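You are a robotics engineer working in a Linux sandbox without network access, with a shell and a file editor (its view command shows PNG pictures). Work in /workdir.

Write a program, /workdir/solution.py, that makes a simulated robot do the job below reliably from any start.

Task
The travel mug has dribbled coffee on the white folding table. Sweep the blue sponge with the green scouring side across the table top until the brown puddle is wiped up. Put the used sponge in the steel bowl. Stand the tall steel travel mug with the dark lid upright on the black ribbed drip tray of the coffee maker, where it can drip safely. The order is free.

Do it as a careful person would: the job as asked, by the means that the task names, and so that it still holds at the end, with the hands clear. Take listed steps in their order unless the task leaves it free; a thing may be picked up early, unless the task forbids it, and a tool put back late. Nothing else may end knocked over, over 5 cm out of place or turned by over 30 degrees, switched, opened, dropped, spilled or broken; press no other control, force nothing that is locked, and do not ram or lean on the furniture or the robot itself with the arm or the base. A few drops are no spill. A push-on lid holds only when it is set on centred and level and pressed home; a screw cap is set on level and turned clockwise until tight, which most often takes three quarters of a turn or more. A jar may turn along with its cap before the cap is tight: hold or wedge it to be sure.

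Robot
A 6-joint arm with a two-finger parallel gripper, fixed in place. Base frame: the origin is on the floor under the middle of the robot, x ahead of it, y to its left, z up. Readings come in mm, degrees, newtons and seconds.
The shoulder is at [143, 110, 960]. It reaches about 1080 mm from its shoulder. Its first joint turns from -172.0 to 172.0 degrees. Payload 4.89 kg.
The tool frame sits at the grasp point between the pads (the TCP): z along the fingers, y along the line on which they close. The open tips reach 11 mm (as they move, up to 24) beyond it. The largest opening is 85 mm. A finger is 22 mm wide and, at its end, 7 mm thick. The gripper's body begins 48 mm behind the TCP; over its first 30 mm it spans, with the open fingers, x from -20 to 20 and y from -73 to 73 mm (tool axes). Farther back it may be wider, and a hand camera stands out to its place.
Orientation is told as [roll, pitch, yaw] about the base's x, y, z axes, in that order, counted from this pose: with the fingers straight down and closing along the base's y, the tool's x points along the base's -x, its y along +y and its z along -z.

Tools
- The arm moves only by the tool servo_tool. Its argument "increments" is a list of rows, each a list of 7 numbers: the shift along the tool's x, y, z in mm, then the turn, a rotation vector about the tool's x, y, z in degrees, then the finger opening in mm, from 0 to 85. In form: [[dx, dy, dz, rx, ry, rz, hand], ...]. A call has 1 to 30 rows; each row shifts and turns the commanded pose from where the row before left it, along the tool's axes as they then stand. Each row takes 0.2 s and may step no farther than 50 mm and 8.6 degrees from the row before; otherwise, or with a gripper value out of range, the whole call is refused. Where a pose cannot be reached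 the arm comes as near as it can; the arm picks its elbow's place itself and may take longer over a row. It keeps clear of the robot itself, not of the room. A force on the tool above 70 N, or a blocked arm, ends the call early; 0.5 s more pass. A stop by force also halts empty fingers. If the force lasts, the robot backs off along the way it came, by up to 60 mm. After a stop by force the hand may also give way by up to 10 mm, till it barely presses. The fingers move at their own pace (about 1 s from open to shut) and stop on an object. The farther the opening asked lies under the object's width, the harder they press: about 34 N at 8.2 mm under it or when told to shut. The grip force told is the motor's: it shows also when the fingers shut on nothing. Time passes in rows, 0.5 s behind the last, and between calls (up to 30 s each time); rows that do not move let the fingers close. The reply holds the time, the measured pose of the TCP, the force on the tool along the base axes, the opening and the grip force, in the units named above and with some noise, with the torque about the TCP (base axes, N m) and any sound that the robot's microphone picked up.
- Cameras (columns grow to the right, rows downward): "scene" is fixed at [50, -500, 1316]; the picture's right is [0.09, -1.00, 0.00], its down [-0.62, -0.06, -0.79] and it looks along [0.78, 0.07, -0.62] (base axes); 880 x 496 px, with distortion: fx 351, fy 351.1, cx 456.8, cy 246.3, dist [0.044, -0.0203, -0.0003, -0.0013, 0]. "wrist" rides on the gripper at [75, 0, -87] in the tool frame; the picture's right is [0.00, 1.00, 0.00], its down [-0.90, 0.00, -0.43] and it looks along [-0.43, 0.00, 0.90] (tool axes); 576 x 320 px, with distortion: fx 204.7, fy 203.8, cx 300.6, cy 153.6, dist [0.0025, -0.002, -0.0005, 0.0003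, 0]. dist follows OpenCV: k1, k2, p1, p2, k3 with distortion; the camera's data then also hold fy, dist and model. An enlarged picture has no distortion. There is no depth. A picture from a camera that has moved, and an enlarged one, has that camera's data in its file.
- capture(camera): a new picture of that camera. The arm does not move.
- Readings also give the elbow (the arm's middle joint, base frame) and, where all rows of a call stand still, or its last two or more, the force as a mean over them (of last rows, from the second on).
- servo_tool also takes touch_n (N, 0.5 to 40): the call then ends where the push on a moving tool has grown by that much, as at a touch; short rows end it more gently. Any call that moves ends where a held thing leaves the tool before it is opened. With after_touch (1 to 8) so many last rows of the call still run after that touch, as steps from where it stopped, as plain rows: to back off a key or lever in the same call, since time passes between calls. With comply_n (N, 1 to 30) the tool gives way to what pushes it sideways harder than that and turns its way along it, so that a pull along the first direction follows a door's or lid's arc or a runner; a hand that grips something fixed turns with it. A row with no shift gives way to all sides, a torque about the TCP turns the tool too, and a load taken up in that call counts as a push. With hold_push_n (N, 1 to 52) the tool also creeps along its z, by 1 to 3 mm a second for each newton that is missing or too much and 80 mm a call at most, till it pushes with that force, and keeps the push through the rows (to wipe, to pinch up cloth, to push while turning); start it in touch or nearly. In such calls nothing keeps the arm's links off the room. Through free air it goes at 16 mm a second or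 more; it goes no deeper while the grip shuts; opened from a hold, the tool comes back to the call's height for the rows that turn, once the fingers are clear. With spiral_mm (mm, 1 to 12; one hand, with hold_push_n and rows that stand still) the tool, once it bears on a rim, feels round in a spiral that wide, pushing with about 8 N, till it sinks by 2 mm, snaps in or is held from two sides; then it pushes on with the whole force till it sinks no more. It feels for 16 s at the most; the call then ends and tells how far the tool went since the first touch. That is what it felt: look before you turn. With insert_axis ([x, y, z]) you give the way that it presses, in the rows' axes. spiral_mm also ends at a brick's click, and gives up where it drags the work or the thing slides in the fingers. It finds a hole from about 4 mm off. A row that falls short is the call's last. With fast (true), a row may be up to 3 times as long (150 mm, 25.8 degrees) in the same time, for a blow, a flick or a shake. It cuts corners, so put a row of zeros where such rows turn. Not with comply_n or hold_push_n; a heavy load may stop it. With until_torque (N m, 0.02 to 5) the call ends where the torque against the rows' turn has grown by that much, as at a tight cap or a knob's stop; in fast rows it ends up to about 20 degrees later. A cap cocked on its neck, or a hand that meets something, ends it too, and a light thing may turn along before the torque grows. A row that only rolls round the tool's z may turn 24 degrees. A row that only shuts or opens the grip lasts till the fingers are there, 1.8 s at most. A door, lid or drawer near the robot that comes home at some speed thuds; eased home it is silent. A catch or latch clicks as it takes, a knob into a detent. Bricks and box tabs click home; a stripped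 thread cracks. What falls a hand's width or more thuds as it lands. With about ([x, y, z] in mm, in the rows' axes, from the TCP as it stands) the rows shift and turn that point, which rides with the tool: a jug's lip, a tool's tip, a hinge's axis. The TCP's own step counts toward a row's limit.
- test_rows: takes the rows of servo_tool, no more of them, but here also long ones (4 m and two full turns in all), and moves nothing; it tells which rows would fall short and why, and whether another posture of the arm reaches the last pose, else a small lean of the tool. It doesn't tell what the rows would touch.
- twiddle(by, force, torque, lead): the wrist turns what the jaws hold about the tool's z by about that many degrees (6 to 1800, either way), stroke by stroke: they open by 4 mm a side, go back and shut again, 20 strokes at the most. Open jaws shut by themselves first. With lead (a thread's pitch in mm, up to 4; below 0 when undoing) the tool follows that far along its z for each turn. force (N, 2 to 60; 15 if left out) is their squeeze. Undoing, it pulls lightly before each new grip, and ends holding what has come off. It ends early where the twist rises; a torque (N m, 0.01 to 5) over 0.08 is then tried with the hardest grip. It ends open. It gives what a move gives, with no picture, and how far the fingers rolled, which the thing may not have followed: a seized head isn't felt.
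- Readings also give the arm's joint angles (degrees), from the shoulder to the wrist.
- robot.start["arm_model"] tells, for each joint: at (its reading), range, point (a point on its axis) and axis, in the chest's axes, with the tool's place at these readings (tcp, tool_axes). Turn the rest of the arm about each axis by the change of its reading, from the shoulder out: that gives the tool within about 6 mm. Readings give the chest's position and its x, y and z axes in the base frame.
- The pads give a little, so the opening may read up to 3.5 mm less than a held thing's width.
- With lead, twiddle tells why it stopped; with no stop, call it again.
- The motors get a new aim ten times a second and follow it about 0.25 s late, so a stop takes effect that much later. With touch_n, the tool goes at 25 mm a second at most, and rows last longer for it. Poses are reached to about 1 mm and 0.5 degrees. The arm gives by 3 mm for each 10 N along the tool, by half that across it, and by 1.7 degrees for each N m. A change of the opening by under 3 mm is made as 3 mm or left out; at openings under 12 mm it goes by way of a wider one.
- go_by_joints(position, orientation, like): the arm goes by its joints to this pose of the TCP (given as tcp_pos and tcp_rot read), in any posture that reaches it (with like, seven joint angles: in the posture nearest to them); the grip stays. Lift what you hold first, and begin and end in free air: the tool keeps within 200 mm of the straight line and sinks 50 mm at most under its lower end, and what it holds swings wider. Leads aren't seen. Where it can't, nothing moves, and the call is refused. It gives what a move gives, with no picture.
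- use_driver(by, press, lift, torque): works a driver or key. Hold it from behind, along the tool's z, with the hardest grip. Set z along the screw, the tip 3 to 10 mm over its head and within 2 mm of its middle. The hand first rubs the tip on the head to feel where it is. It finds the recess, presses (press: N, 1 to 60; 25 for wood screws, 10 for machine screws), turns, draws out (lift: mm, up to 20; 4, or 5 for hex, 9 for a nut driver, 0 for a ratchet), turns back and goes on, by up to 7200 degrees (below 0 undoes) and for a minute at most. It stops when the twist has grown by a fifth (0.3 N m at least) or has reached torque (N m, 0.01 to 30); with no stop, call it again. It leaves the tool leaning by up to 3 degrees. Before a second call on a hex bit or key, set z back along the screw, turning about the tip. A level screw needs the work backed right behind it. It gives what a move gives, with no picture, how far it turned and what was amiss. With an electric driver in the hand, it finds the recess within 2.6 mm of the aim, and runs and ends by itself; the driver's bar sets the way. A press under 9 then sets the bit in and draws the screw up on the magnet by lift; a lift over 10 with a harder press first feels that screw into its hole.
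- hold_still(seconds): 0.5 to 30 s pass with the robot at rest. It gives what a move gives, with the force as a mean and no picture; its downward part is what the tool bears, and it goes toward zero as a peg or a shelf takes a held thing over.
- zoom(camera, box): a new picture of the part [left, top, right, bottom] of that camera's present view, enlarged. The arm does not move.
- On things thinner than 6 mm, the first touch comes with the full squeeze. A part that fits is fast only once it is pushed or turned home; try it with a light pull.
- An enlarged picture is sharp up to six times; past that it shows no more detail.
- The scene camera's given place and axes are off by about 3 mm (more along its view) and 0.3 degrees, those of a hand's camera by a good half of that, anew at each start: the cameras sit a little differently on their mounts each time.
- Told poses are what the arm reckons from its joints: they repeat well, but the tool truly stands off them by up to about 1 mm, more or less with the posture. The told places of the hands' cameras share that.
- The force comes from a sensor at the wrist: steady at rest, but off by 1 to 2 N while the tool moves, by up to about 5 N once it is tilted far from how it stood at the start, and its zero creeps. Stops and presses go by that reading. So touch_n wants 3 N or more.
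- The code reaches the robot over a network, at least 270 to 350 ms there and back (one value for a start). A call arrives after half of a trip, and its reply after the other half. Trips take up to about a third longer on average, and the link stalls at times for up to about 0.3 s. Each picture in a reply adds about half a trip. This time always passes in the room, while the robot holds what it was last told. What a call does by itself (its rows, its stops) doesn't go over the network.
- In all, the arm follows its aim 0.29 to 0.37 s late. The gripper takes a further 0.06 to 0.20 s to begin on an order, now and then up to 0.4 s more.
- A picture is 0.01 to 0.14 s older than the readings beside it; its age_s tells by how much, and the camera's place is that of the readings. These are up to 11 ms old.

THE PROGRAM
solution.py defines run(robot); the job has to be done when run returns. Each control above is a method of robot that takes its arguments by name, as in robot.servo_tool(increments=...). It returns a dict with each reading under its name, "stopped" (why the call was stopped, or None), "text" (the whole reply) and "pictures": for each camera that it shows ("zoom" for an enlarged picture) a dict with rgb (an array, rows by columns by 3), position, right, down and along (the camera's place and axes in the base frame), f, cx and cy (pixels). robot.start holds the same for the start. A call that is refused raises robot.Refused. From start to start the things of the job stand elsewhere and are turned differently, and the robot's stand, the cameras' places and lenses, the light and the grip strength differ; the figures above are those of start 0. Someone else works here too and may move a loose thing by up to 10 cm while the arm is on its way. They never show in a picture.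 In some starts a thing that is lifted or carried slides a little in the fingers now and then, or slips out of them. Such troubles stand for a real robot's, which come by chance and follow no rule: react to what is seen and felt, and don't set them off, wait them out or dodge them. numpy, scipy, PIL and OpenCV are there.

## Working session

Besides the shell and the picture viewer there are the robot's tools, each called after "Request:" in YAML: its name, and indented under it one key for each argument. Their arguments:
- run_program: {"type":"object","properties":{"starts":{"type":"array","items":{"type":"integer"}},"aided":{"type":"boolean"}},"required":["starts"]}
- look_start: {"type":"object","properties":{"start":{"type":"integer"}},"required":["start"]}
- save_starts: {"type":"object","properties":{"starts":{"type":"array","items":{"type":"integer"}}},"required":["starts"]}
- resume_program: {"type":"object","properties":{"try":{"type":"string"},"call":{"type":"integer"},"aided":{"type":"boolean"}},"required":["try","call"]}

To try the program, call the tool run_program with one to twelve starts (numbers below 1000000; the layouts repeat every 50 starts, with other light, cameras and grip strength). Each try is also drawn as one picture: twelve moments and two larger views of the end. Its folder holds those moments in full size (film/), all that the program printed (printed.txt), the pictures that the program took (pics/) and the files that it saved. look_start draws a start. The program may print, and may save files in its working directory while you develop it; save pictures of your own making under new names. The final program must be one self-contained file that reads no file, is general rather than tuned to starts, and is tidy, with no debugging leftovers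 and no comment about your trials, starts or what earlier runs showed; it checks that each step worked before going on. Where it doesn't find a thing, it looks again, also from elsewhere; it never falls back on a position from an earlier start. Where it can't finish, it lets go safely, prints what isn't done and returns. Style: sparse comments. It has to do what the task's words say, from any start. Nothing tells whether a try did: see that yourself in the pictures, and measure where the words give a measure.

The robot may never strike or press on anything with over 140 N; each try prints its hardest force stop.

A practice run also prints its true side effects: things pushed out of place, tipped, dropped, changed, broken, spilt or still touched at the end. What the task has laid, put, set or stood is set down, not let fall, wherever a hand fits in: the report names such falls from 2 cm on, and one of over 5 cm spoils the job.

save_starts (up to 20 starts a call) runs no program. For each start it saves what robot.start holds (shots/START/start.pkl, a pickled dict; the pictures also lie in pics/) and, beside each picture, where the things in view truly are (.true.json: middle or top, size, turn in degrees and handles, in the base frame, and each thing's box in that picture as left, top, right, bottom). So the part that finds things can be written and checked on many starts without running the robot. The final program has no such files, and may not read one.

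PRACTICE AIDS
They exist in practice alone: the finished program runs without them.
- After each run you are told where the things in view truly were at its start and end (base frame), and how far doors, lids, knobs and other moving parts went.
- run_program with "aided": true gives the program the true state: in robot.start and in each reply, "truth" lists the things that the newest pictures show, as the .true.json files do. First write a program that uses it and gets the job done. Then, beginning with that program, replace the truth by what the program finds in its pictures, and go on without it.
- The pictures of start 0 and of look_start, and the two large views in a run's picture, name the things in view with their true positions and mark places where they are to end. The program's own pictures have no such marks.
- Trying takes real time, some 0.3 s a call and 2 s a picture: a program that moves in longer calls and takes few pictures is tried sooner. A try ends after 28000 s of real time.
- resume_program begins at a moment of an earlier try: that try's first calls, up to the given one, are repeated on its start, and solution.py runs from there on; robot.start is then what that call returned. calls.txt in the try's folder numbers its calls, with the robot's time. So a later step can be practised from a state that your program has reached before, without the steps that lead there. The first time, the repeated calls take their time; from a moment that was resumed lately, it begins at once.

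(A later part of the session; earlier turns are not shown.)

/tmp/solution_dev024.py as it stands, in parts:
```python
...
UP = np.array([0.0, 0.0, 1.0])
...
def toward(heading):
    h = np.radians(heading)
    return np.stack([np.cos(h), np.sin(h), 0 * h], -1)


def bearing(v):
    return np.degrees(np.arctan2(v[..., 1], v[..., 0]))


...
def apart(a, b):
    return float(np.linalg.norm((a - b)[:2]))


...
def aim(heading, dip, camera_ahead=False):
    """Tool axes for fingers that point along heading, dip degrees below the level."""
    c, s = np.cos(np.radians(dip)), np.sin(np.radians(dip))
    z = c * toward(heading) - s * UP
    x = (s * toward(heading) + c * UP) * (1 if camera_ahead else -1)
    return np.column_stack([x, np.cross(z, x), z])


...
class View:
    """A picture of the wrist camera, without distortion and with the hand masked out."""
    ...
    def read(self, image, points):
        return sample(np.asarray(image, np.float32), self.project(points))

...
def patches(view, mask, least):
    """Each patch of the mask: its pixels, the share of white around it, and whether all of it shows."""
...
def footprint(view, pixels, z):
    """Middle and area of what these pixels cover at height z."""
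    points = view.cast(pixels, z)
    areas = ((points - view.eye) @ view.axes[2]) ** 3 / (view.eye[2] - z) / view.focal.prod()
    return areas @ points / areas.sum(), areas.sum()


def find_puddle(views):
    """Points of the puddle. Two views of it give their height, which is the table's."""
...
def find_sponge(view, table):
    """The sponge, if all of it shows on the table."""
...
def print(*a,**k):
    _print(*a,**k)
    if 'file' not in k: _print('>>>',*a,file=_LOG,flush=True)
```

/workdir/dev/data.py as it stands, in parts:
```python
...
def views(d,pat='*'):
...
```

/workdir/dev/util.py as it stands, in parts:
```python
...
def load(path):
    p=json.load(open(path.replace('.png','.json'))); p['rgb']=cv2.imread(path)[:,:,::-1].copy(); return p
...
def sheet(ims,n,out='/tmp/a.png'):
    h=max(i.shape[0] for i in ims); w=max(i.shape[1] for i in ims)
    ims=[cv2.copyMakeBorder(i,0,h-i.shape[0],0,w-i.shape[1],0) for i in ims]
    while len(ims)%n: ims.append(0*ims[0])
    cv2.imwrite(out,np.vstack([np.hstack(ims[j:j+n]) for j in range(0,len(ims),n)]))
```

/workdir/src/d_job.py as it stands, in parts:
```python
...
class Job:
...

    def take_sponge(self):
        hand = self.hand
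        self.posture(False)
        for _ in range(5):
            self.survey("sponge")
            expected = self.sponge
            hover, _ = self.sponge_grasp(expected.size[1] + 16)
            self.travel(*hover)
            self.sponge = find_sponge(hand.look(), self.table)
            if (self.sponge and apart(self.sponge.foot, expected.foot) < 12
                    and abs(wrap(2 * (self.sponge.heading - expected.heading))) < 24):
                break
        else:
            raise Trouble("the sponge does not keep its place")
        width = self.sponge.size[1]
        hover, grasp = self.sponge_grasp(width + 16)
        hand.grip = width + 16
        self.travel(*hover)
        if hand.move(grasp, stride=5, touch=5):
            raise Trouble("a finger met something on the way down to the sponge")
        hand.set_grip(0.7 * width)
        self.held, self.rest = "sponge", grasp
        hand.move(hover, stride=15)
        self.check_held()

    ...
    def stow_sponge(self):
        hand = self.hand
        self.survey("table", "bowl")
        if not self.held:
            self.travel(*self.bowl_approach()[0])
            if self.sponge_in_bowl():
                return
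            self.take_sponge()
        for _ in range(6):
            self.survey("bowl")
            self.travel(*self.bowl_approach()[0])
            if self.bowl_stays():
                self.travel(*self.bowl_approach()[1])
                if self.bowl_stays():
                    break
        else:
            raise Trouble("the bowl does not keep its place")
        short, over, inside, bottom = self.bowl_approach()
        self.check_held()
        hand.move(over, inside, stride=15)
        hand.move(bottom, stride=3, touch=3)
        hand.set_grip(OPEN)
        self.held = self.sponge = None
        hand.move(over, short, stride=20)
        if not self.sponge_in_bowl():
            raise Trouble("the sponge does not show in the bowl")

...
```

Request:
run_program:
  starts: [30,31,32,33,34]
  aided: false

```text
start 30: the program ran to its end; ended at 221 s after 117 calls; force stops 0; side effects: none; picture: runs/026_start30/film.png
truly, at the start (base frame, mm): sponge middle [363.0, -559.0, 736.0]; steel bowl middle [867.0, -400.0, 760.0], turned -36.0 degrees; travel mug middle [693.0, -594.0, 806.0], turned 135.0 degrees; coffee maker drip tray top [428.0, -795.0, 820.0], turned -135.0 degrees; coffee maker lid middle [426.0, -793.0, 1128.0], turned to -0.0 degrees (shut 0.0, open 80.0); travel mug lid middle [693.0, -594.0, 874.0], turned 135.0 degrees; small cup key middle [532.0, -832.0, 1146.0], slid to -0.0 (shut 0.0, open 2.0)
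truly, at the end (base frame, mm): sponge middle [868.0, -402.0, 756.0]; steel bowl middle [867.0, -400.0, 760.0], turned -36.0 degrees; travel mug middle [426.0, -794.0, 900.0], turned 135.0 degrees; coffee maker drip tray top [428.0, -795.0, 820.0], turned -135.0 degrees; travel mug lid middle [426.0, -794.0, 968.0], turned 135.0 degrees; coffee maker lid middle [426.0, -793.0, 1128.0], turned to -0.0 degrees (shut 0.0, open 80.0); coffee pod middle [429.0, -730.0, 750.0], turned 135.0 degrees; small cup key middle [532.0, -832.0, 1146.0], slid to -0.0 (shut 0.0, open 2.0); medium cup key middle [499.0, -866.0, 1146.0], slid to -0.0 (shut 0.0, open 2.0); pod coffee maker middle [433.0, -878.0, 971.0], turned -135.0 degrees; coffee pod middle [379.0, -781.0, 750.0], turned 172.0 degrees; silicone trivet middle [651.0, -594.0, 723.0], turned 135.0 degrees
truly, parts that move: coffee maker lid turns from 0 (shut) to 80 (open) degrees: -0 at the start, -0 to -0 on the way, -0 at the end; small cup key slides from 0 (shut) to 2 (open) mm: -0 at the start, -0 to -0 on the way, -0 at the end; pod drawer slides from 0 (shut) to 240 (open) mm: 0 at the start, 0 to 0 on the way, 0 at the end; microwave start key slides from 0 (shut) to 2 (open) mm: -0 at the start, -0 to -0 on the way, -0 at the end; microwave time dial turns from 0 (shut) to 270 (open) degrees: 0 at the start, 0 to 0 on the way, 0 at the end; microwave stop key slides from 0 (shut) to 2 (open) mm: -0 at the start, -0 to -0 on the way, -0 at the end; medium cup key slides from 0 (shut) to 2 (open) mm: -0 at the start, -0 to -0 on the way, -0 at the end; large cup key slides from 0 (shut) to 2 (open) mm: -0 at the start, -0 to -0 on the way, -0 at the end
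Done.

start 31: the program ran to its end; ended at 232 s after 118 calls; force stops 0; side effects: none; picture: runs/026_start31/film.png
truly, at the start (base frame, mm): sponge middle [240.0, -575.0, 736.0]; steel bowl middle [818.0, -227.0, 760.0], turned -148.0 degrees; travel mug middle [693.0, -594.0, 806.0], turned 135.0 degrees; coffee maker drip tray top [428.0, -795.0, 820.0], turned -135.0 degrees; coffee maker lid middle [426.0, -793.0, 1128.0], turned to -0.0 degrees (shut 0.0, open 80.0)
truly, at the end (base frame, mm): sponge middle [821.0, -230.0, 755.0]; steel bowl middle [818.0, -227.0, 760.0], turned -148.0 degrees; travel mug middle [430.0, -794.0, 900.0], turned 135.0 degrees; coffee maker drip tray top [428.0, -795.0, 820.0], turned -135.0 degrees; coffee maker lid middle [426.0, -793.0, 1128.0], turned to -0.0 degrees (shut 0.0, open 80.0); travel mug lid middle [430.0, -794.0, 968.0], turned 135.0 degrees; coffee pod middle [429.0, -730.0, 750.0], turned 135.0 degrees; small cup key middle [532.0, -832.0, 1146.0], slid to -0.0 (shut 0.0, open 2.0); medium cup key middle [499.0, -866.0, 1146.0], slid to -0.0 (shut 0.0, open 2.0); pod coffee maker middle [433.0, -878.0, 971.0], turned -135.0 degrees; coffee pod middle [379.0, -781.0, 750.0], turned 172.0 degrees; silicone trivet middle [651.0, -594.0, 723.0], turned 135.0 degrees
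truly, parts that move: coffee maker lid turns from 0 (shut) to 80 (open) degrees: -0 at the start, -0 to -0 on the way, -0 at the end; pod drawer slides from 0 (shut) to 240 (open) mm: 0 at the start, 0 to 0 on the way, 0 at the end; microwave start key slides from 0 (shut) to 2 (open) mm: -0 at the start, -0 to -0 on the way, -0 at the end; microwave time dial turns from 0 (shut) to 270 (open) degrees: 0 at the start, 0 to 0 on the way, 0 at the end; microwave stop key slides from 0 (shut) to 2 (open) mm: -0 at the start, -0 to -0 on the way, -0 at the end; microwave door turns from 0 (shut) to 95 (open) degrees: 0 at the start, 0 to 0 on the way, 0 at the end; small cup key slides from 0 (shut) to 2 (open) mm: -0 at the start, -0 to -0 on the way, -0 at the end; medium cup key slides from 0 (shut) to 2 (open) mm: -0 at the start, -0 to -0 on the way, -0 at the end
Done.

start 32: the program ran to its end; ended at 231 s after 118 calls; force stops 0; side effects: none; picture: runs/026_start32/film.png
truly, at the start (base frame, mm): sponge middle [309.0, -414.0, 736.0]; steel bowl middle [816.0, -303.0, 760.0], turned -121.0 degrees; travel mug middle [622.0, -594.0, 806.0], turned 135.0 degrees; coffee maker drip tray top [357.0, -795.0, 820.0], turned -135.0 degrees; coffee maker lid middle [356.0, -793.0, 1128.0], turned to -0.0 degrees (shut 0.0, open 80.0)
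truly, at the end (base frame, mm): sponge middle [819.0, -306.0, 754.0]; steel bowl middle [816.0, -303.0, 760.0], turned -121.0 degrees; travel mug middle [359.0, -797.0, 900.0], turned 135.0 degrees; coffee maker drip tray top [357.0, -795.0, 820.0], turned -135.0 degrees; coffee maker lid middle [356.0, -793.0, 1128.0], turned to -0.0 degrees (shut 0.0, open 80.0); travel mug lid middle [359.0, -797.0, 968.0], turned 135.0 degrees; small cup key middle [462.0, -832.0, 1146.0], slid to -0.0 (shut 0.0, open 2.0); coffee pod middle [358.0, -730.0, 750.0], turned 135.0 degrees; silicone trivet middle [580.0, -594.0, 723.0], turned 135.0 degrees; medium cup key middle [428.0, -866.0, 1146.0], slid to -0.0 (shut 0.0, open 2.0); pod coffee maker middle [363.0, -878.0, 971.0], turned -135.0 degrees; coffee maker power key middle [506.0, -866.0, 1146.0], slid to -0.0 (shut 0.0, open 2.0); coffee pod middle [308.0, -781.0, 750.0], turned 172.0 degrees
truly, parts that move: coffee maker lid turns from 0 (shut) to 80 (open) degrees: -0 at the start, -0 to -0 on the way, -0 at the end; microwave time dial turns from 0 (shut) to 270 (open) degrees: 0 at the start, 0 to 0 on the way, 0 at the end; microwave start key slides from 0 (shut) to 2 (open) mm: -0 at the start, -0 to -0 on the way, -0 at the end; small cup key slides from 0 (shut) to 2 (open) mm: -0 at the start, -0 to -0 on the way, -0 at the end; medium cup key slides from 0 (shut) to 2 (open) mm: -0 at the start, -0 to -0 on the way, -0 at the end; large cup key slides from 0 (shut) to 2 (open) mm: -0 at the start, -0 to -0 on the way, -0 at the end; microwave stop key slides from 0 (shut) to 2 (open) mm: -0 at the start, -0 to -0 on the way, -0 at the end; microwave door turns from 0 (shut) to 95 (open) degrees: 0 at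 the start, 0 to 0 on the way, 0 at the end
Done.

start 33: the program ran to its end; ended at 257 s after 153 calls; force stops 0; side effects: sponge was laid on the spill, not wiped over it; picture: runs/026_start33/film.png
truly, at the start (base frame, mm): sponge middle [282.0, -387.0, 736.0]; steel bowl middle [798.0, -232.0, 760.0], turned 55.0 degrees; travel mug middle [658.0, -488.0, 806.0], turned 135.0 degrees; coffee maker drip tray top [393.0, -689.0, 820.0], turned -135.0 degrees; coffee maker lid middle [391.0, -687.0, 1128.0], turned to -0.0 degrees (shut 0.0, open 80.0); large cup key middle [431.0, -793.0, 1146.0], slid to -0.0 (shut 0.0, open 2.0); coffee pod middle [293.0, -725.0, 750.0], turned -151.0 degrees; coffee pod middle [243.0, -775.0, 750.0], turned -114.0 degrees; medium cup key middle [464.0, -759.0, 1146.0], slid to -0.0 (shut 0.0, open 2.0); coffee pod middle [344.0, -675.0, 750.0], turned 172.0 degrees; pod coffee maker middle [398.0, -771.0, 971.0], turned -135.0 degrees; small cup key middle [497.0, -726.0, 1146.0], slid to -0.0 (shut 0.0, open 2.0); coffee pod middle [394.0, -624.0, 750.0], turned 135.0 degrees
truly, at the end (base frame, mm): sponge middle [282.0, -387.0, 736.0]; steel bowl middle [798.0, -232.0, 760.0], turned 55.0 degrees; travel mug middle [395.0, -690.0, 900.0], turned 135.0 degrees; coffee maker drip tray top [393.0, -689.0, 820.0], turned -135.0 degrees; coffee maker lid middle [391.0, -687.0, 1128.0], turned to -0.0 degrees (shut 0.0, open 80.0); travel mug lid middle [395.0, -690.0, 968.0], turned 135.0 degrees; small cup key middle [497.0, -726.0, 1146.0], slid to -0.0 (shut 0.0, open 2.0); pod coffee maker middle [398.0, -771.0, 971.0], turned -135.0 degrees; medium cup key middle [464.0, -759.0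, 1146.0], slid to -0.0 (shut 0.0, open 2.0); coffee pod middle [394.0, -624.0, 750.0], turned 135.0 degrees; large cup key middle [431.0, -793.0, 1146.0], slid to -0.0 (shut 0.0, open 2.0); coffee maker power key middle [542.0, -759.0, 1146.0], slid to -0.0 (shut 0.0, open 2.0); coffee pod middle [344.0, -675.0, 750.0], turned 172.0 degrees; silicone trivet middle [615.0, -488.0, 723.0], turned 135.0 degrees; coffee pod middle [293.0, -725.0, 750.0], turned -151.0 degrees
truly, parts that move: coffee maker lid turns from 0 (shut) to 80 (open) degrees: -0 at the start, -0 to -0 on the way, -0 at the end; large cup key slides from 0 (shut) to 2 (open) mm: -0 at the start, -0 to -0 on the way, -0 at the end; medium cup key slides from 0 (shut) to 2 (open) mm: -0 at the start, -0 to -0 on the way, -0 at the end; small cup key slides from 0 (shut) to 2 (open) mm: -0 at the start, -0 to -0 on the way, -0 at the end; coffee maker power key slides from 0 (shut) to 2 (open) mm: -0 at the start, -0 to -0 on the way, -0 at the end; microwave start key slides from 0 (shut) to 2 (open) mm: -0 at the start, -0 to -0 on the way, -0 at the end; microwave time dial turns from 0 (shut) to 270 (open) degrees: 0 at the start, 0 to 0 on the way, 0 at the end; microwave stop key slides from 0 (shut) to 2 (open) mm: -0 at the start, -0 to -0 on the way, -0 at the end
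Trouble: no way to reach it
Trouble: no way to reach it
Trouble: no way to reach it
Trouble: no way to reach it
Trouble: no way to reach it
Trouble: no way to reach it
Trouble: no way to reach it
Trouble: no way to reach it
Trouble: no way to reach it
Trouble: no way to reach it
Trouble: no way to reach it
Trouble: no way to reach it
Trouble: no way to reach it
Trouble: no way to reach it
Trouble: no way to reach it
Trouble: no way to reach it
Not done: the puddle is not wiped up; the sponge is not in the bowl

start 34: the program ran to its end; ended at 219 s after 118 calls; force stops 0; side effects: none; picture: runs/026_start34/film.png
truly, at the start (base frame, mm): sponge middle [386.0, -536.0, 736.0]; steel bowl middle [728.0, -368.0, 760.0], turned 138.0 degrees; travel mug middle [658.0, -559.0, 806.0], turned 135.0 degrees; coffee maker drip tray top [393.0, -760.0, 820.0], turned -135.0 degrees; travel mug lid middle [658.0, -559.0, 874.0], turned 135.0 degrees
truly, at the end (base frame, mm): sponge middle [730.0, -371.0, 756.0]; steel bowl middle [728.0, -368.0, 760.0], turned 138.0 degrees; travel mug middle [394.0, -759.0, 900.0], turned 135.0 degrees; coffee maker drip tray top [393.0, -760.0, 820.0], turned -135.0 degrees; coffee maker lid middle [391.0, -758.0, 1128.0], turned to -0.0 degrees (shut 0.0, open 80.0); travel mug lid middle [394.0, -759.0, 968.0], turned 135.0 degrees; small cup key middle [497.0, -797.0, 1146.0], slid to -0.0 (shut 0.0, open 2.0); coffee pod middle [394.0, -695.0, 750.0], turned 135.0 degrees; medium cup key middle [464.0, -830.0, 1146.0], slid to -0.0 (shut 0.0, open 2.0); pod coffee maker middle [398.0, -842.0, 971.0], turned -135.0 degrees; silicone trivet middle [615.0, -559.0, 723.0], turned 135.0 degrees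; coffee pod middle [344.0, -745.0, 750.0], turned 172.0 degrees; coffee maker power key middle [542.0, -830.0, 1146.0], slid to -0.0 (shut 0.0, open 2.0); large cup key middle [431.0, -863.0, 1146.0], slid to -0.0 (shut 0.0, open 2.0)
truly, parts that move: microwave time dial turns from 0 (shut) to 270 (open) degrees: 0 at the start, 0 to 0 on the way, 0 at the end; coffee maker lid turns from 0 (shut) to 80 (open) degrees: -0 at the start, -0 to -0 on the way, -0 at the end; small cup key slides from 0 (shut) to 2 (open) mm: -0 at the start, -0 to -0 on the way, -0 at the end; medium cup key slides from 0 (shut) to 2 (open) mm: -0 at the start, -0 to -0 on the way, -0 at the end; large cup key slides from 0 (shut) to 2 (open) mm: -0 at the start, -0 to -0 on the way, -0 at the end; coffee maker power key slides from 0 (shut) to 2 (open) mm: -0 at the start, -0 to -0 on the way, -0 at the end; pod drawer slides from 0 (shut) to 240 (open) mm: 0 at the start, 0 to 0 on the way, 0 at the end; microwave start key slides from 0 (shut) to 2 (open) mm: -0 at the start, -0 to -0 on the way, -0 at the end
Done.
```

View /workdir/runs/026_start33/film.png

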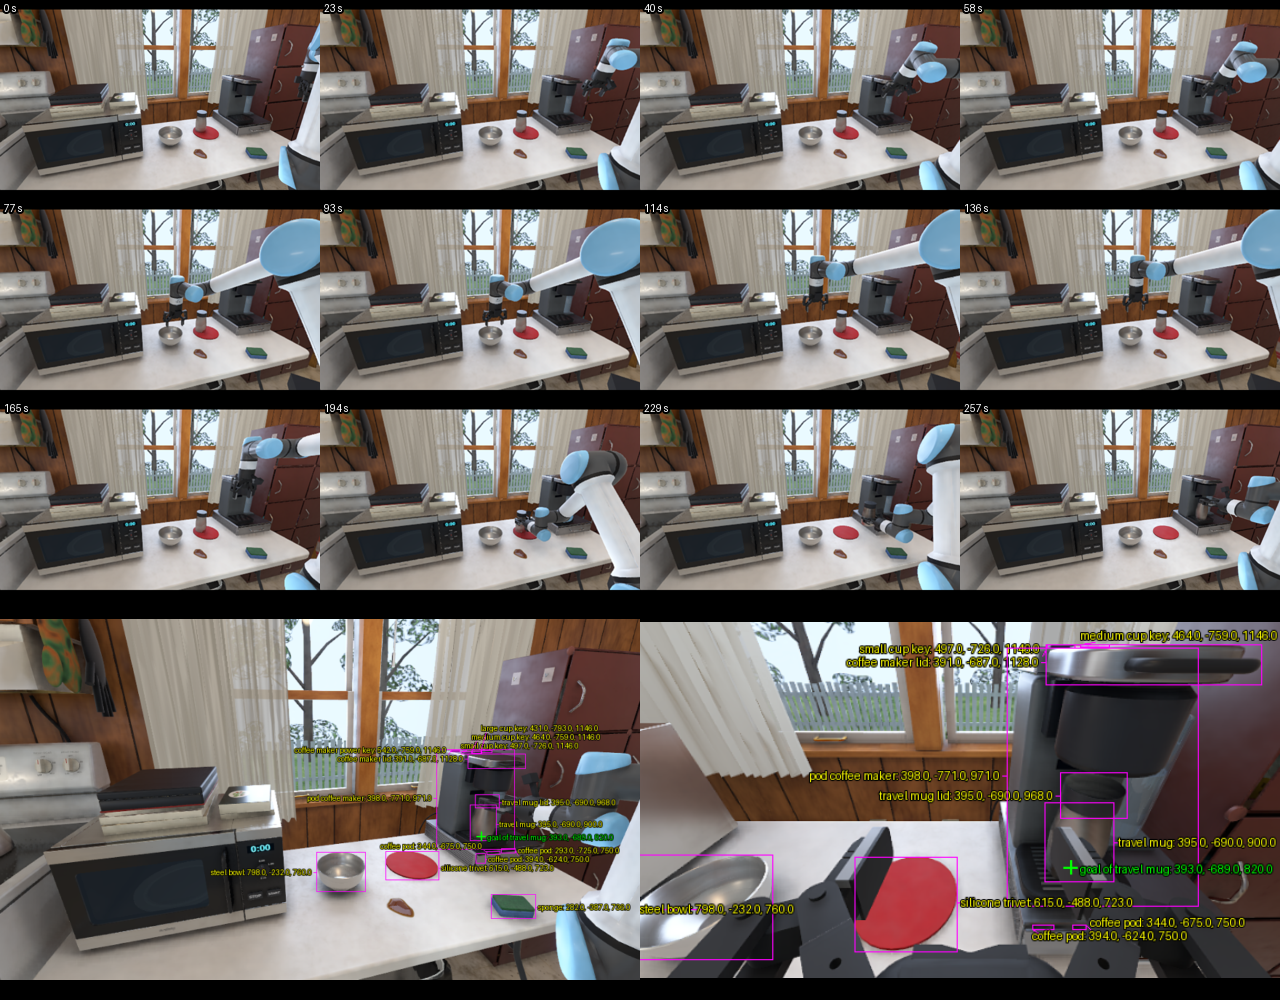

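```bash
cd /workdir; head -60 runs/026_start33/calls.txt | tr '\n' ';'; echo; ls runs/026_start33/pics | head -40; cat dev/data.py; cat dev/fake.py
```

```text
1 0.2 s test_rows;2 4.4 s servo_tool;3 5.7 s hold_still;4 6.0 s capture;5 6.6 s test_rows;6 9.0 s servo_tool;7 10.3 s hold_still;8 10.7 s capture;9 11.2 s test_rows;10 13.6 s servo_tool;11 14.9 s hold_still;12 15.3 s capture;13 22.6 s hold_still;14 22.9 s zoom;15 24.5 s test_rows;16 26.4 s servo_tool;17 27.8 s hold_still;18 28.1 s capture;19 29.4 s test_rows;20 32.2 s servo_tool;21 33.6 s hold_still;22 33.9 s capture;23 36.4 s servo_tool;24 38.3 s servo_tool;25 40.3 s servo_tool;26 42.1 s servo_tool;27 44.2 s servo_tool;28 46.0 s servo_tool;29 48.1 s servo_tool;30 49.9 s servo_tool;31 51.9 s servo_tool;32 53.6 s servo_tool;33 55.8 s servo_tool;34 57.5 s servo_tool;35 59.7 s servo_tool;36 61.5 s servo_tool;37 63.6 s servo_tool;38 65.5 s servo_tool;39 65.8 s test_rows;40 71.6 s servo_tool;41 73.0 s hold_still;42 73.3 s capture;43 75.7 s servo_tool;44 77.5 s servo_tool;45 77.8 s test_rows;46 80.4 s servo_tool;47 80.8 s test_rows;48 82.5 s servo_tool;49 83.9 s hold_still;50 84.2 s capture;51 86.6 s servo_tool;52 88.3 s servo_tool;53 88.7 s test_rows;54 91.2 s servo_tool;55 91.7 s test_rows;56 93.4 s servo_tool;57 94.7 s hold_still;58 95.1 s capture;59 97.8 s servo_tool;60 99.7 s servo_tool;
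000_scene.json
000_scene.png
000_wrist.json
000_wrist.png
005_wrist.json
005_wrist.png
009_wrist.json
009_wrist.png
014_wrist.json
014_wrist.png
017_zoom.json
017_zoom.png
022_wrist.json
022_wrist.png
027_wrist.json
027_wrist.png
053_wrist.json
053_wrist.png
063_wrist.json
063_wrist.png
073_wrist.json
073_wrist.png
083_wrist.json
083_wrist.png
092_wrist.json
092_wrist.png
102_wrist.json
102_wrist.png
111_wrist.json
111_wrist.png
120_wrist.json
120_wrist.png
133_zoom.json
133_zoom.png
138_wrist.json
138_wrist.png
143_wrist.json
143_wrist.png
146_wrist.json
146_wrist.png
import sys,glob,pickle,json,time; sys.path.insert(0,'/workdir/dev')
import numpy as np, cv2
for f in sorted(glob.glob('/workdir/src/[ab]_*.py')): exec(compile(open(f).read(),f,'exec'))
from util import sheet
np.set_printoptions(precision=1,suppress=True,linewidth=200)
def rot_of(rpy): return Rotation.from_euler('xyz',rpy,degrees=True).as_matrix()@DOWN
def views(d,pat='*'):
    out={}; bal=None; fs=sorted(glob.glob(d+'/v_*.pkl'),key=lambda f:int(f.split('/')[-1].split('_')[1]))
    import fnmatch
    for i,f in enumerate(fs):
        tag=f.split('/')[-1][2:-4]
        if i and not fnmatch.fnmatch(tag,pat): continue
        x=pickle.load(open(f,'rb')); p,T,pos,rot,gap,mount=x[:6]
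        v=View(p,np.array(pos),rot_of(rot),gap,mount,bal); bal=v.balance; v.T=T; v.tag=tag
        if fnmatch.fnmatch(tag,pat): out[tag]=v
    return out
def draw(v,pts=(),k=1,gam=1,mask=False):
    im=(255*(v.rgb[:,:,::-1].clip(0,255)/255)**gam).astype(np.uint8)
    if mask: im[v.free<0.5,2]=160
    im=cv2.resize(im,None,fx=k,fy=k,interpolation=cv2.INTER_CUBIC)
    for P in pts:
        for q in v.project(np.reshape(P,(-1,3))): cv2.circle(im,tuple(np.int32(np.round(((q+0.5)*k-0.5).clip(-999,9999)))),1,(0,255,255),-1)
    return im

_lr=Job.look_round
def _look_round(s):
    _lr(s); rng=np.random.default_rng(int(abs(s.sponge.foot[0]*10)))
    d=lambda: 95*toward(rng.uniform(0,360))
    s.sponge=s.sponge._replace(foot=s.sponge.foot+d(),heading=s.sponge.heading+rng.uniform(-40,40)); s.bowl=s.bowl+d(); s.mug=s.mug+d()
    _log('FAKED',s.sponge.foot,s.bowl,s.mug)
Job.look_round=_look_round
_wp=Job.wipe
def _wipe(s):
    _wp(s)
    for i in range(2):
        s.stains=s.puddle; s.sweep(); s.inspect()
Job.wipe=_wipe
```

```bash
cd /workdir; cat dev/util.py; cat runs/026_start33/pics/005_wrist.json; python - <<'E'
import cv2,numpy as np
d='runs/026_start33/pics/'
ims=[cv2.imread(d+f'{k:03d}_wrist.png') for k in (0,5,9,14,22,27)]
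cv2.imwrite('/tmp/s33.png',np.vstack([np.hstack(ims[i:i+2]) for i in (0,2,4)]))
E
```

```text
from base import *
import json,glob,pickle
def load(path):
    p=json.load(open(path.replace('.png','.json'))); p['rgb']=cv2.imread(path)[:,:,::-1].copy(); return p
def plane(cam,o,a,b,ar,br,res,grid=20,gam=1.0):
    aa,bb=np.meshgrid(np.arange(ar[0],ar[1],res),np.arange(br[1],br[0],-res))
    m=cam.px(o+aa[...,None]*a+bb[...,None]*b).astype(np.float32)
    im=cv2.remap(cam.rgb[:,:,::-1],m[...,0],m[...,1],cv2.INTER_CUBIC)
    im=(255*(im/255.)**gam).astype(np.uint8); ov=im.copy()
    for x in range(int(np.ceil(ar[0]/grid))*grid,ar[1],grid):
        c=int((x-ar[0])/res); cv2.line(ov,(c,0),(c,9999),(255,255,0),1); cv2.putText(im,str(x),(c-10,12),0,0.35,(0,255,255)); cv2.putText(ov,str(x),(c-10,12),0,0.35,(0,255,255))
    for y in range(int(np.ceil(br[0]/grid))*grid,br[1],grid):
        r=int((br[1]-y)/res); cv2.line(ov,(0,r),(9999,r),(255,255,0),1); cv2.putText(im,str(y),(0,r),0,0.35,(0,255,255)); cv2.putText(ov,str(y),(0,r),0,0.35,(0,255,255))
    return cv2.addWeighted(im,0.7,ov,0.3,0)
def sheet(ims,n,out='/tmp/a.png'):
    h=max(i.shape[0] for i in ims); w=max(i.shape[1] for i in ims)
    ims=[cv2.copyMakeBorder(i,0,h-i.shape[0],0,w-i.shape[1],0) for i in ims]
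    while len(ims)%n: ims.append(0*ims[0])
    cv2.imwrite(out,np.vstack([np.hstack(ims[j:j+n]) for j in range(0,len(ims),n)]))
{"position": [446.5, -128.3, 1165.4], "right": [0.2779, 0.9607, -0.001], "down": [0.8033, -0.2318, 0.5487], "along": [0.5269, -0.1532, -0.836], "f": 204.7, "cx": 300.6, "cy": 153.6, "fy": 203.8, "dist": [0.0025, -0.002, -0.0005, 0.0003, 0], "model": "radial", "age_s": 0.03}
```

View /tmp/s33.png

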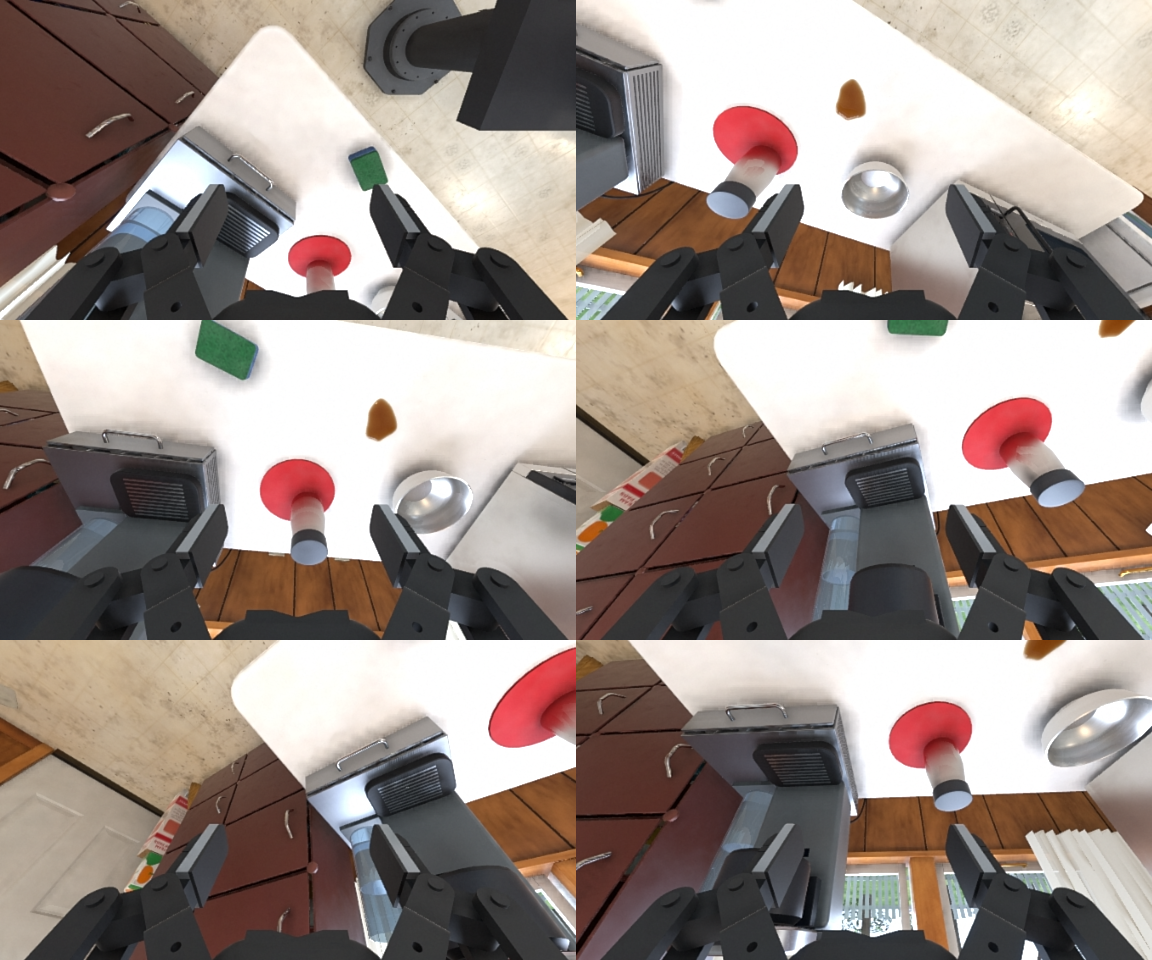

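```bash
cd /workdir; cat > dev/r33.py <<'E'
from data import *
from util import load
d='/workdir/runs/026_start33/pics/'
L=((-16, 82), (-38, 86), (-62, 74), (-78, 72), (-48, 62))
vs=[];bal=None
for k,(h,dip) in zip((5,9,14,22,27),L):
    p=load(d+f'{k:03d}_wrist.png'); rot=aim(h,dip); tcp=550*toward(h)+1090*UP
    v=View(p,tcp,rot,85.2,rot.T@(np.array(p['position'])-tcp),bal); bal=v.balance; vs.append(v)
pud=find_puddle(vs[:3]); print(pud.mean(0)); table=pud[0,2]-1.5
_c=climb
for i,v in enumerate(vs):
    print(i,find_sponge(v,table))
    for px,white,whole in patches(v,v.spongy>0.8,80):
        print('    ',len(px),px.mean(0),round(white,2),whole,footprint(v,px,table+25),v.rgb[px[:,1],px[:,0]].mean(0))
E
python dev/r33.py; ls shots | tr '\n' ' '
```

```text
[ 575.7 -225.4  720.6]
0 None
     633 [149.7 203.7] 0.16 False (array([ 760.9, -681.5,  744.1]), np.float64(7856.385102262436)) [157.1 171.3 195.4]
1 None
     2271 [226.   29.9] 1.0 False (array([ 283. , -388.5,  744.1]), np.float64(6233.842124036493)) [ 62.  112.9  79.9]
     320 [314.5 233. ] 0.21 True (array([ 815.3, -580.9,  744.1]), np.float64(4551.3015030609195)) [134.3 145.8 167.3]
2 None
     725 [341.5   7.8] 1.0 False (array([ 294.2, -408. ,  744.1]), np.float64(1580.3344405452112)) [ 66.4 118.9  80.2]
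     90 [340.3 132.6] 0.58 True (array([ 440.3, -615. ,  744.1]), np.float64(662.3032542990451)) [168.6 180.9 202.9]
     704 [483.8 173.2] 0.12 True (array([ 896.1, -538.9,  744.1]), np.float64(8914.30052665236)) [169.6 185.  210.6]
     119 [268.8 175.9] 0.33 True (array([ 345.8, -843.1,  744.1]), np.float64(1539.8640222814197)) [153.3 163.4 186.7]
     213 [ 33.7 193.7] 0.06 True (array([ -287.4, -1276.8,   744.1]), np.float64(3547.5683464713065)) [47.2 98.9 49.2]
     139 [262.  203.3] 0.0 True (array([ 377.8, -982.8,  744.1]), np.float64(2748.832183627019)) [118.4 136.1 155.2]
     100 [270.  215.2] 0.01 True (array([  430.8, -1038.2,   744.1]), np.float64(2429.933320096724)) [107.1 122.6 139. ]
     556 [263.6 261.4] 0.06 False (array([  577.3, -1477.8,   744.1]), np.float64(36512.06555054336)) [118.4 136.5 154.9]
3 None
     154 [435.1 106.7] 0.53 True (array([ 439.6, -613.9,  744.1]), np.float64(879.1890297190093)) [190.5 203.8 226.5]
     1427 [340.9 166.5] 0.38 False (array([ 311.3, -871.5,  744.1]), np.float64(18631.110618048522)) [182.2 197.5 221.5]
4 Sponge(foot=array([ 877.1, -586.5,  719.1]), heading=np.float64(88.23105268179802), size=(90, 60, 32))
     91 [269.6 139.5] 0.31 True (array([ 545.6, -741.4,  744.1]), np.float64(1234.290314200023)) [154.  166.4 187. ]
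     458 [377.2 160.3] 0.16 True (array([ 867. , -582.6,  744.1]), np.float64(9129.703093283853)) [165.7 180.5 204.5]
     138 [158.1 206.3] 0.11 False (array([  418.2, -1517.9,   744.1]), np.float64(8718.025501293043)) [114.  130.5 151.1]
     94 [259.3 272.1] 0.55 True (array([ 2273.2, -3520.4,   744.1]), np.float64(184958.34830140925)) [197.1 211.7 231.7]
0 1 10 11 12 13 14 15 16 17 18 19 2 20 21 22 23 24 25 26 27 28 29 3 4 5 6 7 8 9 
```

```bash
cd /workdir; cat > dev/stat1.py <<'E'
from data import *
import re
S={}
for d in sorted(glob.glob('/workdir/runs/0*_start*')):
    n=int(d.split('start')[-1]); 
    try: L=open(d+'/log.txt').read()
    except: continue
    m=re.search(r"find_puddle\s+\('pts', \d+, array\(\[([^\]]*)\]",L)
    if m: S.setdefault(n%50,{})['puddle']=np.array([float(x) for x in m.group(1).split(',')])[:2]
    for nm in('sponge','steel bowl','travel mug'):
        m=re.search(r'## '+nm+r' \[([^\]]*)\]',L)
        if m and nm not in S.setdefault(n%50,{}): S[n%50][nm]=np.array([float(x) for x in m.group(1).split()])[:2]
for k in sorted(S): print(k,*[f"{nm} {np.round(v).astype(int)} r{np.hypot(*v):.0f} h{bearing(v):.0f} |" for nm,v in sorted(S[k].items())])
pickle.dump(S,open('/tmp/S.pkl','wb'))
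E
python dev/stat1.py
```

```text
1 puddle [ 573 -292] r643 h-27 | sponge [ 303 -504] r588 h-59 | steel bowl [ 891 -317] r946 h-20 | travel mug [ 658 -559] r863 h-40 |
2 puddle [ 538 -258] r596 h-26 | sponge [ 207 -473] r516 h-66 | steel bowl [ 679 -133] r692 h-11 | travel mug [ 622 -523] r813 h-40 |
3 puddle [ 538 -256] r596 h-25 | sponge [ 341 -352] r490 h-46 | steel bowl [ 798 -453] r918 h-30 | travel mug [ 622 -523] r813 h-40 |
4 puddle [ 538 -257] r597 h-26 | sponge [ 421 -425] r598 h-45 | steel bowl [ 778 -222] r809 h-16 | travel mug [ 622 -523] r813 h-40 |
5 puddle [ 609 -257] r661 h-23 | sponge [ 349 -474] r589 h-54 | steel bowl [ 931 -289] r975 h-17 | travel mug [ 693 -523] r868 h-37 |
6 puddle [ 540 -259] r598 h-26 | sponge [ 300 -475] r562 h-58 | steel bowl [ 787 -254] r827 h-18 | travel mug [ 622 -523] r813 h-40 |
7 puddle [ 606 -324] r688 h-28 | sponge [ 301 -520] r601 h-60 | steel bowl [ 781 -429] r891 h-29 | travel mug [ 693 -594] r913 h-41 |
8 puddle [ 574 -292] r644 h-27 | sponge [ 229 -544] r590 h-67 | steel bowl [ 758 -242] r796 h-18 | travel mug [ 658 -559] r863 h-40 |
9 puddle [ 504 -294] r583 h-30 | sponge [ 343 -339] r482 h-45 | steel bowl [ 728 -217] r760 h-17 | travel mug [ 587 -559] r811 h-44 |
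10 puddle [ 573 -291] r643 h-27 | sponge [ 268 -515] r581 h-63 | steel bowl [ 892 -402] r978 h-24 | travel mug [ 658 -559] r863 h-40 |
11 puddle [ 574 -292] r644 h-27 | sponge [ 442 -357] r568 h-39 | steel bowl [ 773 -401] r871 h-27 | travel mug [ 658 -559] r863 h-40 |
12 puddle [ 609 -257] r661 h-23 | sponge [ 361 -566] r671 h-57 | steel bowl [ 870 -349] r937 h-22 | travel mug [ 693 -523] r868 h-37 |
13 puddle [ 540 -257] r598 h-25 | sponge [ 247 -575] r626 h-67 | steel bowl [ 873 -316] r928 h-20 | travel mug [ 622 -523] r813 h-40 |
14 puddle [ 571 -292] r641 h-27 | sponge [ 474 -369] r601 h-38 | steel bowl [ 750 -236] r786 h-17 | travel mug [ 658 -559] r863 h-40 |
15 puddle [ 608 -329] r691 h-28 | sponge [ 546 -467] r718 h-41 | steel bowl [ 851 -313] r907 h-20 | travel mug [ 693 -594] r913 h-41 |
16 puddle [ 538 -258] r597 h-26 | sponge [ 350 -419] r546 h-50 | steel bowl [ 750 -243] r788 h-18 | travel mug [ 622 -523] r813 h-40 |
18 puddle [ 539 -328] r631 h-31 | sponge [ 269 -634] r689 h-67 | steel bowl [ 764 -439] r881 h-30 | travel mug [ 622 -594] r860 h-44 |
22 puddle [ 572 -293] r642 h-27 | sponge [ 330 -595] r680 h-61 | steel bowl [ 839 -456] r955 h-29 | travel mug [ 658 -559] r863 h-40 |
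23 puddle [ 540 -258] r599 h-26 | sponge [ 400 -300] r500 h-37 | steel bowl [ 740 -113] r749 h-9 | travel mug [ 622 -523] r813 h-40 |
25 puddle [ 610 -328] r692 h-28 | sponge [ 274 -501] r571 h-61 | steel bowl [ 955 -436] r1050 h-25 | travel mug [ 693 -594] r913 h-41 |
27 puddle [ 606 -326] r688 h-28 | sponge [ 368 -612] r714 h-59 | steel bowl [ 948 -371] r1018 h-21 | travel mug [ 693 -594] r913 h-41 |
28 puddle [ 610 -259] r663 h-23 | sponge [ 339 -486] r593 h-55 | steel bowl [ 788 -376] r873 h-26 | travel mug [ 693 -523] r868 h-37 |
29 puddle [ 642 -292] r705 h-24 | sponge [ 463 -480] r667 h-46 | steel bowl [ 915 -400] r999 h-24 | travel mug [ 728 -559] r918 h-38 |
```

```bash
cd /workdir; cat > dev/stat2.py <<'E'
from data import *
from multiprocessing import Pool
def one(d):
    out=[]
    try: vs=views(d,'*')
    except Exception as e: return out
    for tag,v in vs.items():
        if not any(k in tag for k in('survey','take_sponge','sponge_in_bowl','scan','look')) or 'Z' in tag or 'sponge' not in v.T: continue
        c=np.array(v.T['sponge']['centre'],float)
        for px,white,whole in patches(v,v.spongy>0.8,80):
            mid,area=footprint(v,px,c[2]+10)
            ch=v.chroma[px[:,1],px[:,0]]
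            out.append((d.split('/')[-1],tag,apart(mid,c)<50,len(px),white,whole,area,float(np.median(ch)),float(np.percentile(ch,80)),np.median(v.rgb[px[:,1],px[:,0]],0),mid))
    return out
if __name__=='__main__':
    ds=[d for d in sorted(glob.glob('/workdir/runs/0*_start*')) if glob.glob(d+'/v_*.pkl')]
    print(len(ds)); R=sum(Pool(4).map(one,ds),[]); pickle.dump(R,open('/tmp/R.pkl','wb'))
    for name,sel in(('true',[r for r in R if r[2] and r[6]>1500]),('false',[r for r in R if not r[2] and r[6]>1500 and r[4]>0.1 and np.hypot(*r[10][:2])<1200])):
        sel.sort(key=lambda r:r[7]*(1 if name=='true' else -1)); print(name,len(sel))
        for r in sel[:14]: print('  ',r[0],r[1],r[3],round(r[4],2),r[5],round(r[6]),round(r[7],2),round(r[8],2),r[9],r[10][:2])
E
nproc; time python dev/stat2.py 2>&1 | tail -40
```

```text
2
77
true 514
   014_start57 23_survey 707 0.55 True 5481 0.33 0.35 [54.4 89.4 67.8] [ 785.3 -437. ]
   014_start57 30_survey 615 0.39 True 4183 0.33 0.34 [50.7 83.8 62.6] [ 787.1 -437. ]
   014_start57 27_survey 733 0.62 True 5062 0.33 0.35 [51.5 84.9 64.1] [ 782.4 -436.1]
   014_start57 62_survey 606 0.4 True 4170 0.33 0.35 [51.1 84.3 63.3] [ 786.6 -436.8]
   014_start57 63_survey 662 0.44 False 5091 0.33 0.35 [51.5 85.4 64.1] [ 783.2 -435.9]
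   014_start57 55_survey 634 0.51 False 4924 0.33 0.35 [50.4 83.7 62.9] [ 783.5 -437.3]
   014_start57 71_survey 662 0.5 True 5126 0.33 0.35 [52.  86.1 65. ] [ 783.6 -436.7]
   014_start57 39_survey 650 0.49 False 5049 0.33 0.35 [51.5 85.3 64.4] [ 783.7 -436.9]
   014_start57 31_survey 597 0.57 True 4570 0.33 0.35 [48.3 80.8 60.8] [ 782.8 -436.9]
   014_start57 47_survey 659 0.59 True 5123 0.33 0.35 [50.2 83.4 62.8] [ 782.6 -437.5]
   014_start57 70_survey 507 0.33 True 3460 0.33 0.35 [47.4 79.1 58.6] [ 784.8 -434.6]
   014_start57 51_survey 634 0.57 True 4426 0.33 0.35 [48.4 80.9 60.5] [ 781.9 -437.5]
   014_start57 19_survey 558 0.6 True 3894 0.34 0.35 [41.7 70.7 52.4] [ 778.8 -437.7]
   018_start72 00_survey 2557 0.9 False 6805 0.34 0.38 [ 64.1 100.9  75.5] [ 335.7 -580.6]
false 205
   014_start52 38_survey 198 0.26 True 3254 0.48 0.54 [ 73.1 155.5 164.2] [1173.4  122.1]
   014_start52 43_survey 197 0.26 True 3209 0.48 0.53 [ 77.4 150.8 158.6] [1171.7  121.7]
   014_start52 33_survey 198 0.26 True 3187 0.47 0.54 [ 77.5 149.6 156.4] [1170.5  122.3]
   014_start52 48_survey 195 0.26 True 3152 0.47 0.53 [ 83.4 161.8 172.8] [1170.4  123. ]
   014_start52 28_survey 192 0.26 True 3141 0.47 0.54 [ 81.6 164.3 169.8] [1169.4  122.3]
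   021_start54 13_survey 190 0.23 True 3395 0.44 0.49 [ 73.7 135.  145.7] [1193.7  113.6]
   021_start53 25_survey 200 0.26 True 3494 0.43 0.5 [ 73.7 137.6 149.9] [1189.3  115.1]
   020_start54 13_survey 193 0.25 True 3402 0.43 0.49 [ 83.9 147.4 158.1] [1192.4  114.3]
   020_start53 36_survey 188 0.19 True 3343 0.43 0.5 [ 78.4 144.4 155.8] [1194.3  115.9]
   021_start54 19_survey 196 0.25 True 3427 0.42 0.49 [ 88.1 156.4 167.5] [1193.2  114.5]
   021_start53 13_survey 205 0.25 True 3555 0.42 0.49 [ 71.7 130.  140.6] [1189.6  113.5]
   020_start53 27_survey 209 0.25 True 3595 0.42 0.49 [ 74.5 134.5 144.8] [1191.2  114.8]
   020_start53 70_survey 212 0.27 True 3696 0.42 0.49 [ 76.5 138.3 149. ] [1189.2  114.4]
   020_start53 54_survey 208 0.26 True 3614 0.42 0.49 [ 68.6 125.2 135.7] [1190.9  112.2]
real	1m7.239s
user	1m58.498s
sys	0m11.774s
```

```bash
cd /workdir; cat > dev/stat3.py <<'E'
from data import *
R=pickle.load(open('/tmp/R.pkl','rb'))
T=[r for r in R if r[2] and r[6]>1500 and 'bowl' not in r[1]]
F=[r for r in R if not r[2] and r[6]>1000 and r[4]>0.1 and np.hypot(*r[10][:2])<1100]
print('true',len(T),np.percentile([r[7] for r in T],[0,1,5,50,100])*100, 'white',np.percentile([r[4] for r in T],[0,1,5,50])*100)
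B=[r for r in R if r[2] and r[6]>1500 and 'bowl' in r[1]]
print('bowl',len(B),np.percentile([r[7] for r in B],[0,1,5,50,100])*100)
F.sort(key=lambda r:-r[7]); print(len(F)); seen=set()
for r in F:
    if (r[0]) in seen: continue
    seen.add(r[0]); print('  ',r[0],r[1],r[3],round(r[4],2),r[5],round(r[6]),round(r[7],2),round(r[8],2),r[9],r[10][:2])
    if len(seen)>22: break
E
python dev/stat3.py; python - <<'E'
import json,glob,numpy as np
for n in range(30):
    for f in glob.glob(f'/workdir/shots/{n}/*.true.json')+glob.glob(f'/workdir/shots/{n}/*/*.true.json'):
        T=json.load(open(f)); T=T if isinstance(T,list) else T.get('things',T)
        s=[t for t in T if t['name']=='sponge']
        if s and n in(0,17,19,20,21,24,26): print(n,s[0].get('centre') or s[0]); break
E
```

```text
true 480 [33.  33.3 34.3 41.8 47.2] white [ 0.9  3.  37.9 96.8]
bowl 34 [40.1 40.1 40.3 42.6 47.8]
233
   018_start68 00_survey 529 1.0 False 1280 0.39 0.41 [50.2 71.  90.7] [ 310.3 -599.9]
   021_start53 28_survey 570 0.29 True 11123 0.27 0.3 [ 84.  101.9 121.5] [  391.2 -1019.6]
   020_start56 21_survey 655 0.38 True 12827 0.27 0.31 [ 92.2 111.8 132.8] [  400.9 -1019.4]
   020_start53 73_survey 566 0.1 True 11013 0.27 0.29 [ 85.2 103.9 122.9] [  392.8 -1020. ]
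   020_start54 22_survey 730 0.18 True 13808 0.26 0.29 [ 97.7 118.1 140.1] [  395.2 -1008.9]
   019_start122 16_sponge_in_bowl 990 0.53 True 1333 0.24 0.26 [ 92.3 105.2 127.1] [ 794.5 -399.7]
   019_start113 37_survey 192 0.41 True 1016 0.23 0.26 [120.8 154.7 116.5] [ 778.9 -325.3]
   018_start72 158_sponge_in_bowl 762 0.52 True 1023 0.22 0.23 [102.8 114.3 135.8] [ 792.8 -401.2]
   021_start54 28_survey 103 0.57 True 1015 0.21 0.22 [121.6 134.3 157.2] [ 641.6 -737.8]
   024_start122 04_take_sponge 723 0.5 False 1512 0.21 0.22 [122.7 137.6 159.6] [ 512.5 -789. ]
   018_start62 01_survey 139 0.17 True 2295 0.21 0.21 [104.5 115.5 135.9] [ 868.2 -620.5]
   022_start54 02_survey 659 0.13 True 8764 0.2 0.21 [136.  151.2 175.3] [ 837.1 -589.3]
   017_start54 02_survey 660 0.13 True 8649 0.2 0.21 [136.1 151.5 175.2] [ 836.4 -589. ]
   013_start63 02_survey 592 0.13 True 8333 0.2 0.21 [122.2 135.7 157.3] [ 837.7 -592. ]
   020_start55 01_survey 345 0.19 True 5638 0.2 0.21 [109.7 121.4 141.8] [ 849.8 -633.8]
   023_start54 02_survey 655 0.12 True 8630 0.2 0.21 [137.3 152.3 175.6] [ 837.6 -590.3]
   024_start22 04_take_sponge 943 0.49 False 2033 0.2 0.21 [143.7 159.5 183.6] [ 513.8 -787.4]
   018_start63 18_survey 756 0.12 True 8348 0.2 0.2 [127.9 142.  163.9] [ 710.5 -728.6]
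   014_start22 04_take_sponge 948 0.49 False 2041 0.2 0.21 [142.4 158.2 181.7] [ 514.6 -788.1]
   024_start59 00_survey 835 0.11 True 8433 0.2 0.2 [128.6 142.5 163.8] [ 659.2 -782.5]
   016_start59 02_survey 402 0.2 False 5865 0.2 0.2 [119.  131.8 151.6] [ 783.9 -635.1]
   013_start59 02_survey 386 0.2 False 5584 0.2 0.2 [118.5 131.6 151. ] [ 782.5 -635. ]
   020_start51 23_survey 1410 0.28 True 18476 0.19 0.2 [147.5 162.1 185.5] [ 311.4 -903.2]
0 [420.0, -434.0, 736.0]
17 [408.0, -245.0, 736.0]
19 [421.0, -525.0, 736.0]
20 [522.0, -516.0, 736.0]
21 [201.0, -537.0, 736.0]
24 [387.0, -506.0, 736.0]
26 [394.0, -500.0, 736.0]
```

```bash
cd /workdir; cat > dev/cover.py <<'E'
from data import *
from util import load
p0=load('/workdir/runs/026_start33/pics/005_wrist.png'); r0=aim(-16,82); A=np.array([p0[k] for k in('right','down','along')])@r0
def view(h,dip,r=550,z=1090,flip=False):
    rot=aim(h,dip-48,True) if flip else aim(h,dip); tcp=r*toward(h)+z*UP; p=dict(p0); p['right'],p['down'],p['along']=A@rot.T
    return View(p,tcp,rot,85.2,np.array([75,0,-87.]),np.ones(3))
u,v=np.meshgrid(np.arange(300,1100,8.),np.arange(-520,520,8.),indexing='ij')
G=u[...,None]*toward(-45.)+v[...,None]*toward(45.)+720*UP
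def cov(V,R=58,H=32):
    free=cv2.erode(V.free,np.ones((7,7))); ok=np.ones(u.shape,bool)
    for a in range(0,360,20):
        for z in(0,H): ok&=V.read(free,G+R*toward(float(a))+z*UP)>0.9
    return ok
def show(sets,out):
    ims=[]
    S=pickle.load(open('/tmp/S.pkl','rb'))
    for L,kw in sets:
        n=sum(cov(view(*l,**kw)).astype(int) for l in L)
        im=np.dstack([np.where(n==0,40,np.minimum(255,110+45*n))]*3).astype(np.uint8); im[n==0,2]=200
        im=cv2.resize(im,None,fx=3,fy=3,interpolation=0)
        pts=[(s['sponge'],(0,160,0)) for s in S.values() if 'sponge' in s]+[(s['puddle'],(0,80,160)) for s in S.values() if 'puddle' in s]+[(np.array(q),(0,255,0)) for q in((282,-387),(408,-245),(201,-537),(309,-414))]
        for q,c in pts: cv2.circle(im,(int(((q[0]+q[1])/2**.5+520)*3/8),int(((q[0]-q[1])/2**.5-300)*3/8)),3,c,-1)
        cv2.putText(im,str(L)[:60],(2,295),0,0.35,(255,255,0)); ims.append(im)
    sheet(ims,3,out)
if __name__=='__main__':
    L=((-16, 82), (-38, 86), (-62, 74), (-78, 72), (-48, 62), (-26, 62), (2, 74), (-56, 88))
    N=((-16, 82), (-38, 86), (-62, 74), (-52,102), (-78, 72), (-22,100), (-48, 62), (-26, 62), (2, 74))
    show([(L[:3],{}),(L,{}),(((-52,102),),{}),(N[:4],{}),(N[:6],{}),(N,{})],'/tmp/cov.png')
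E
python dev/cover.py
```

```text
(no output)
```

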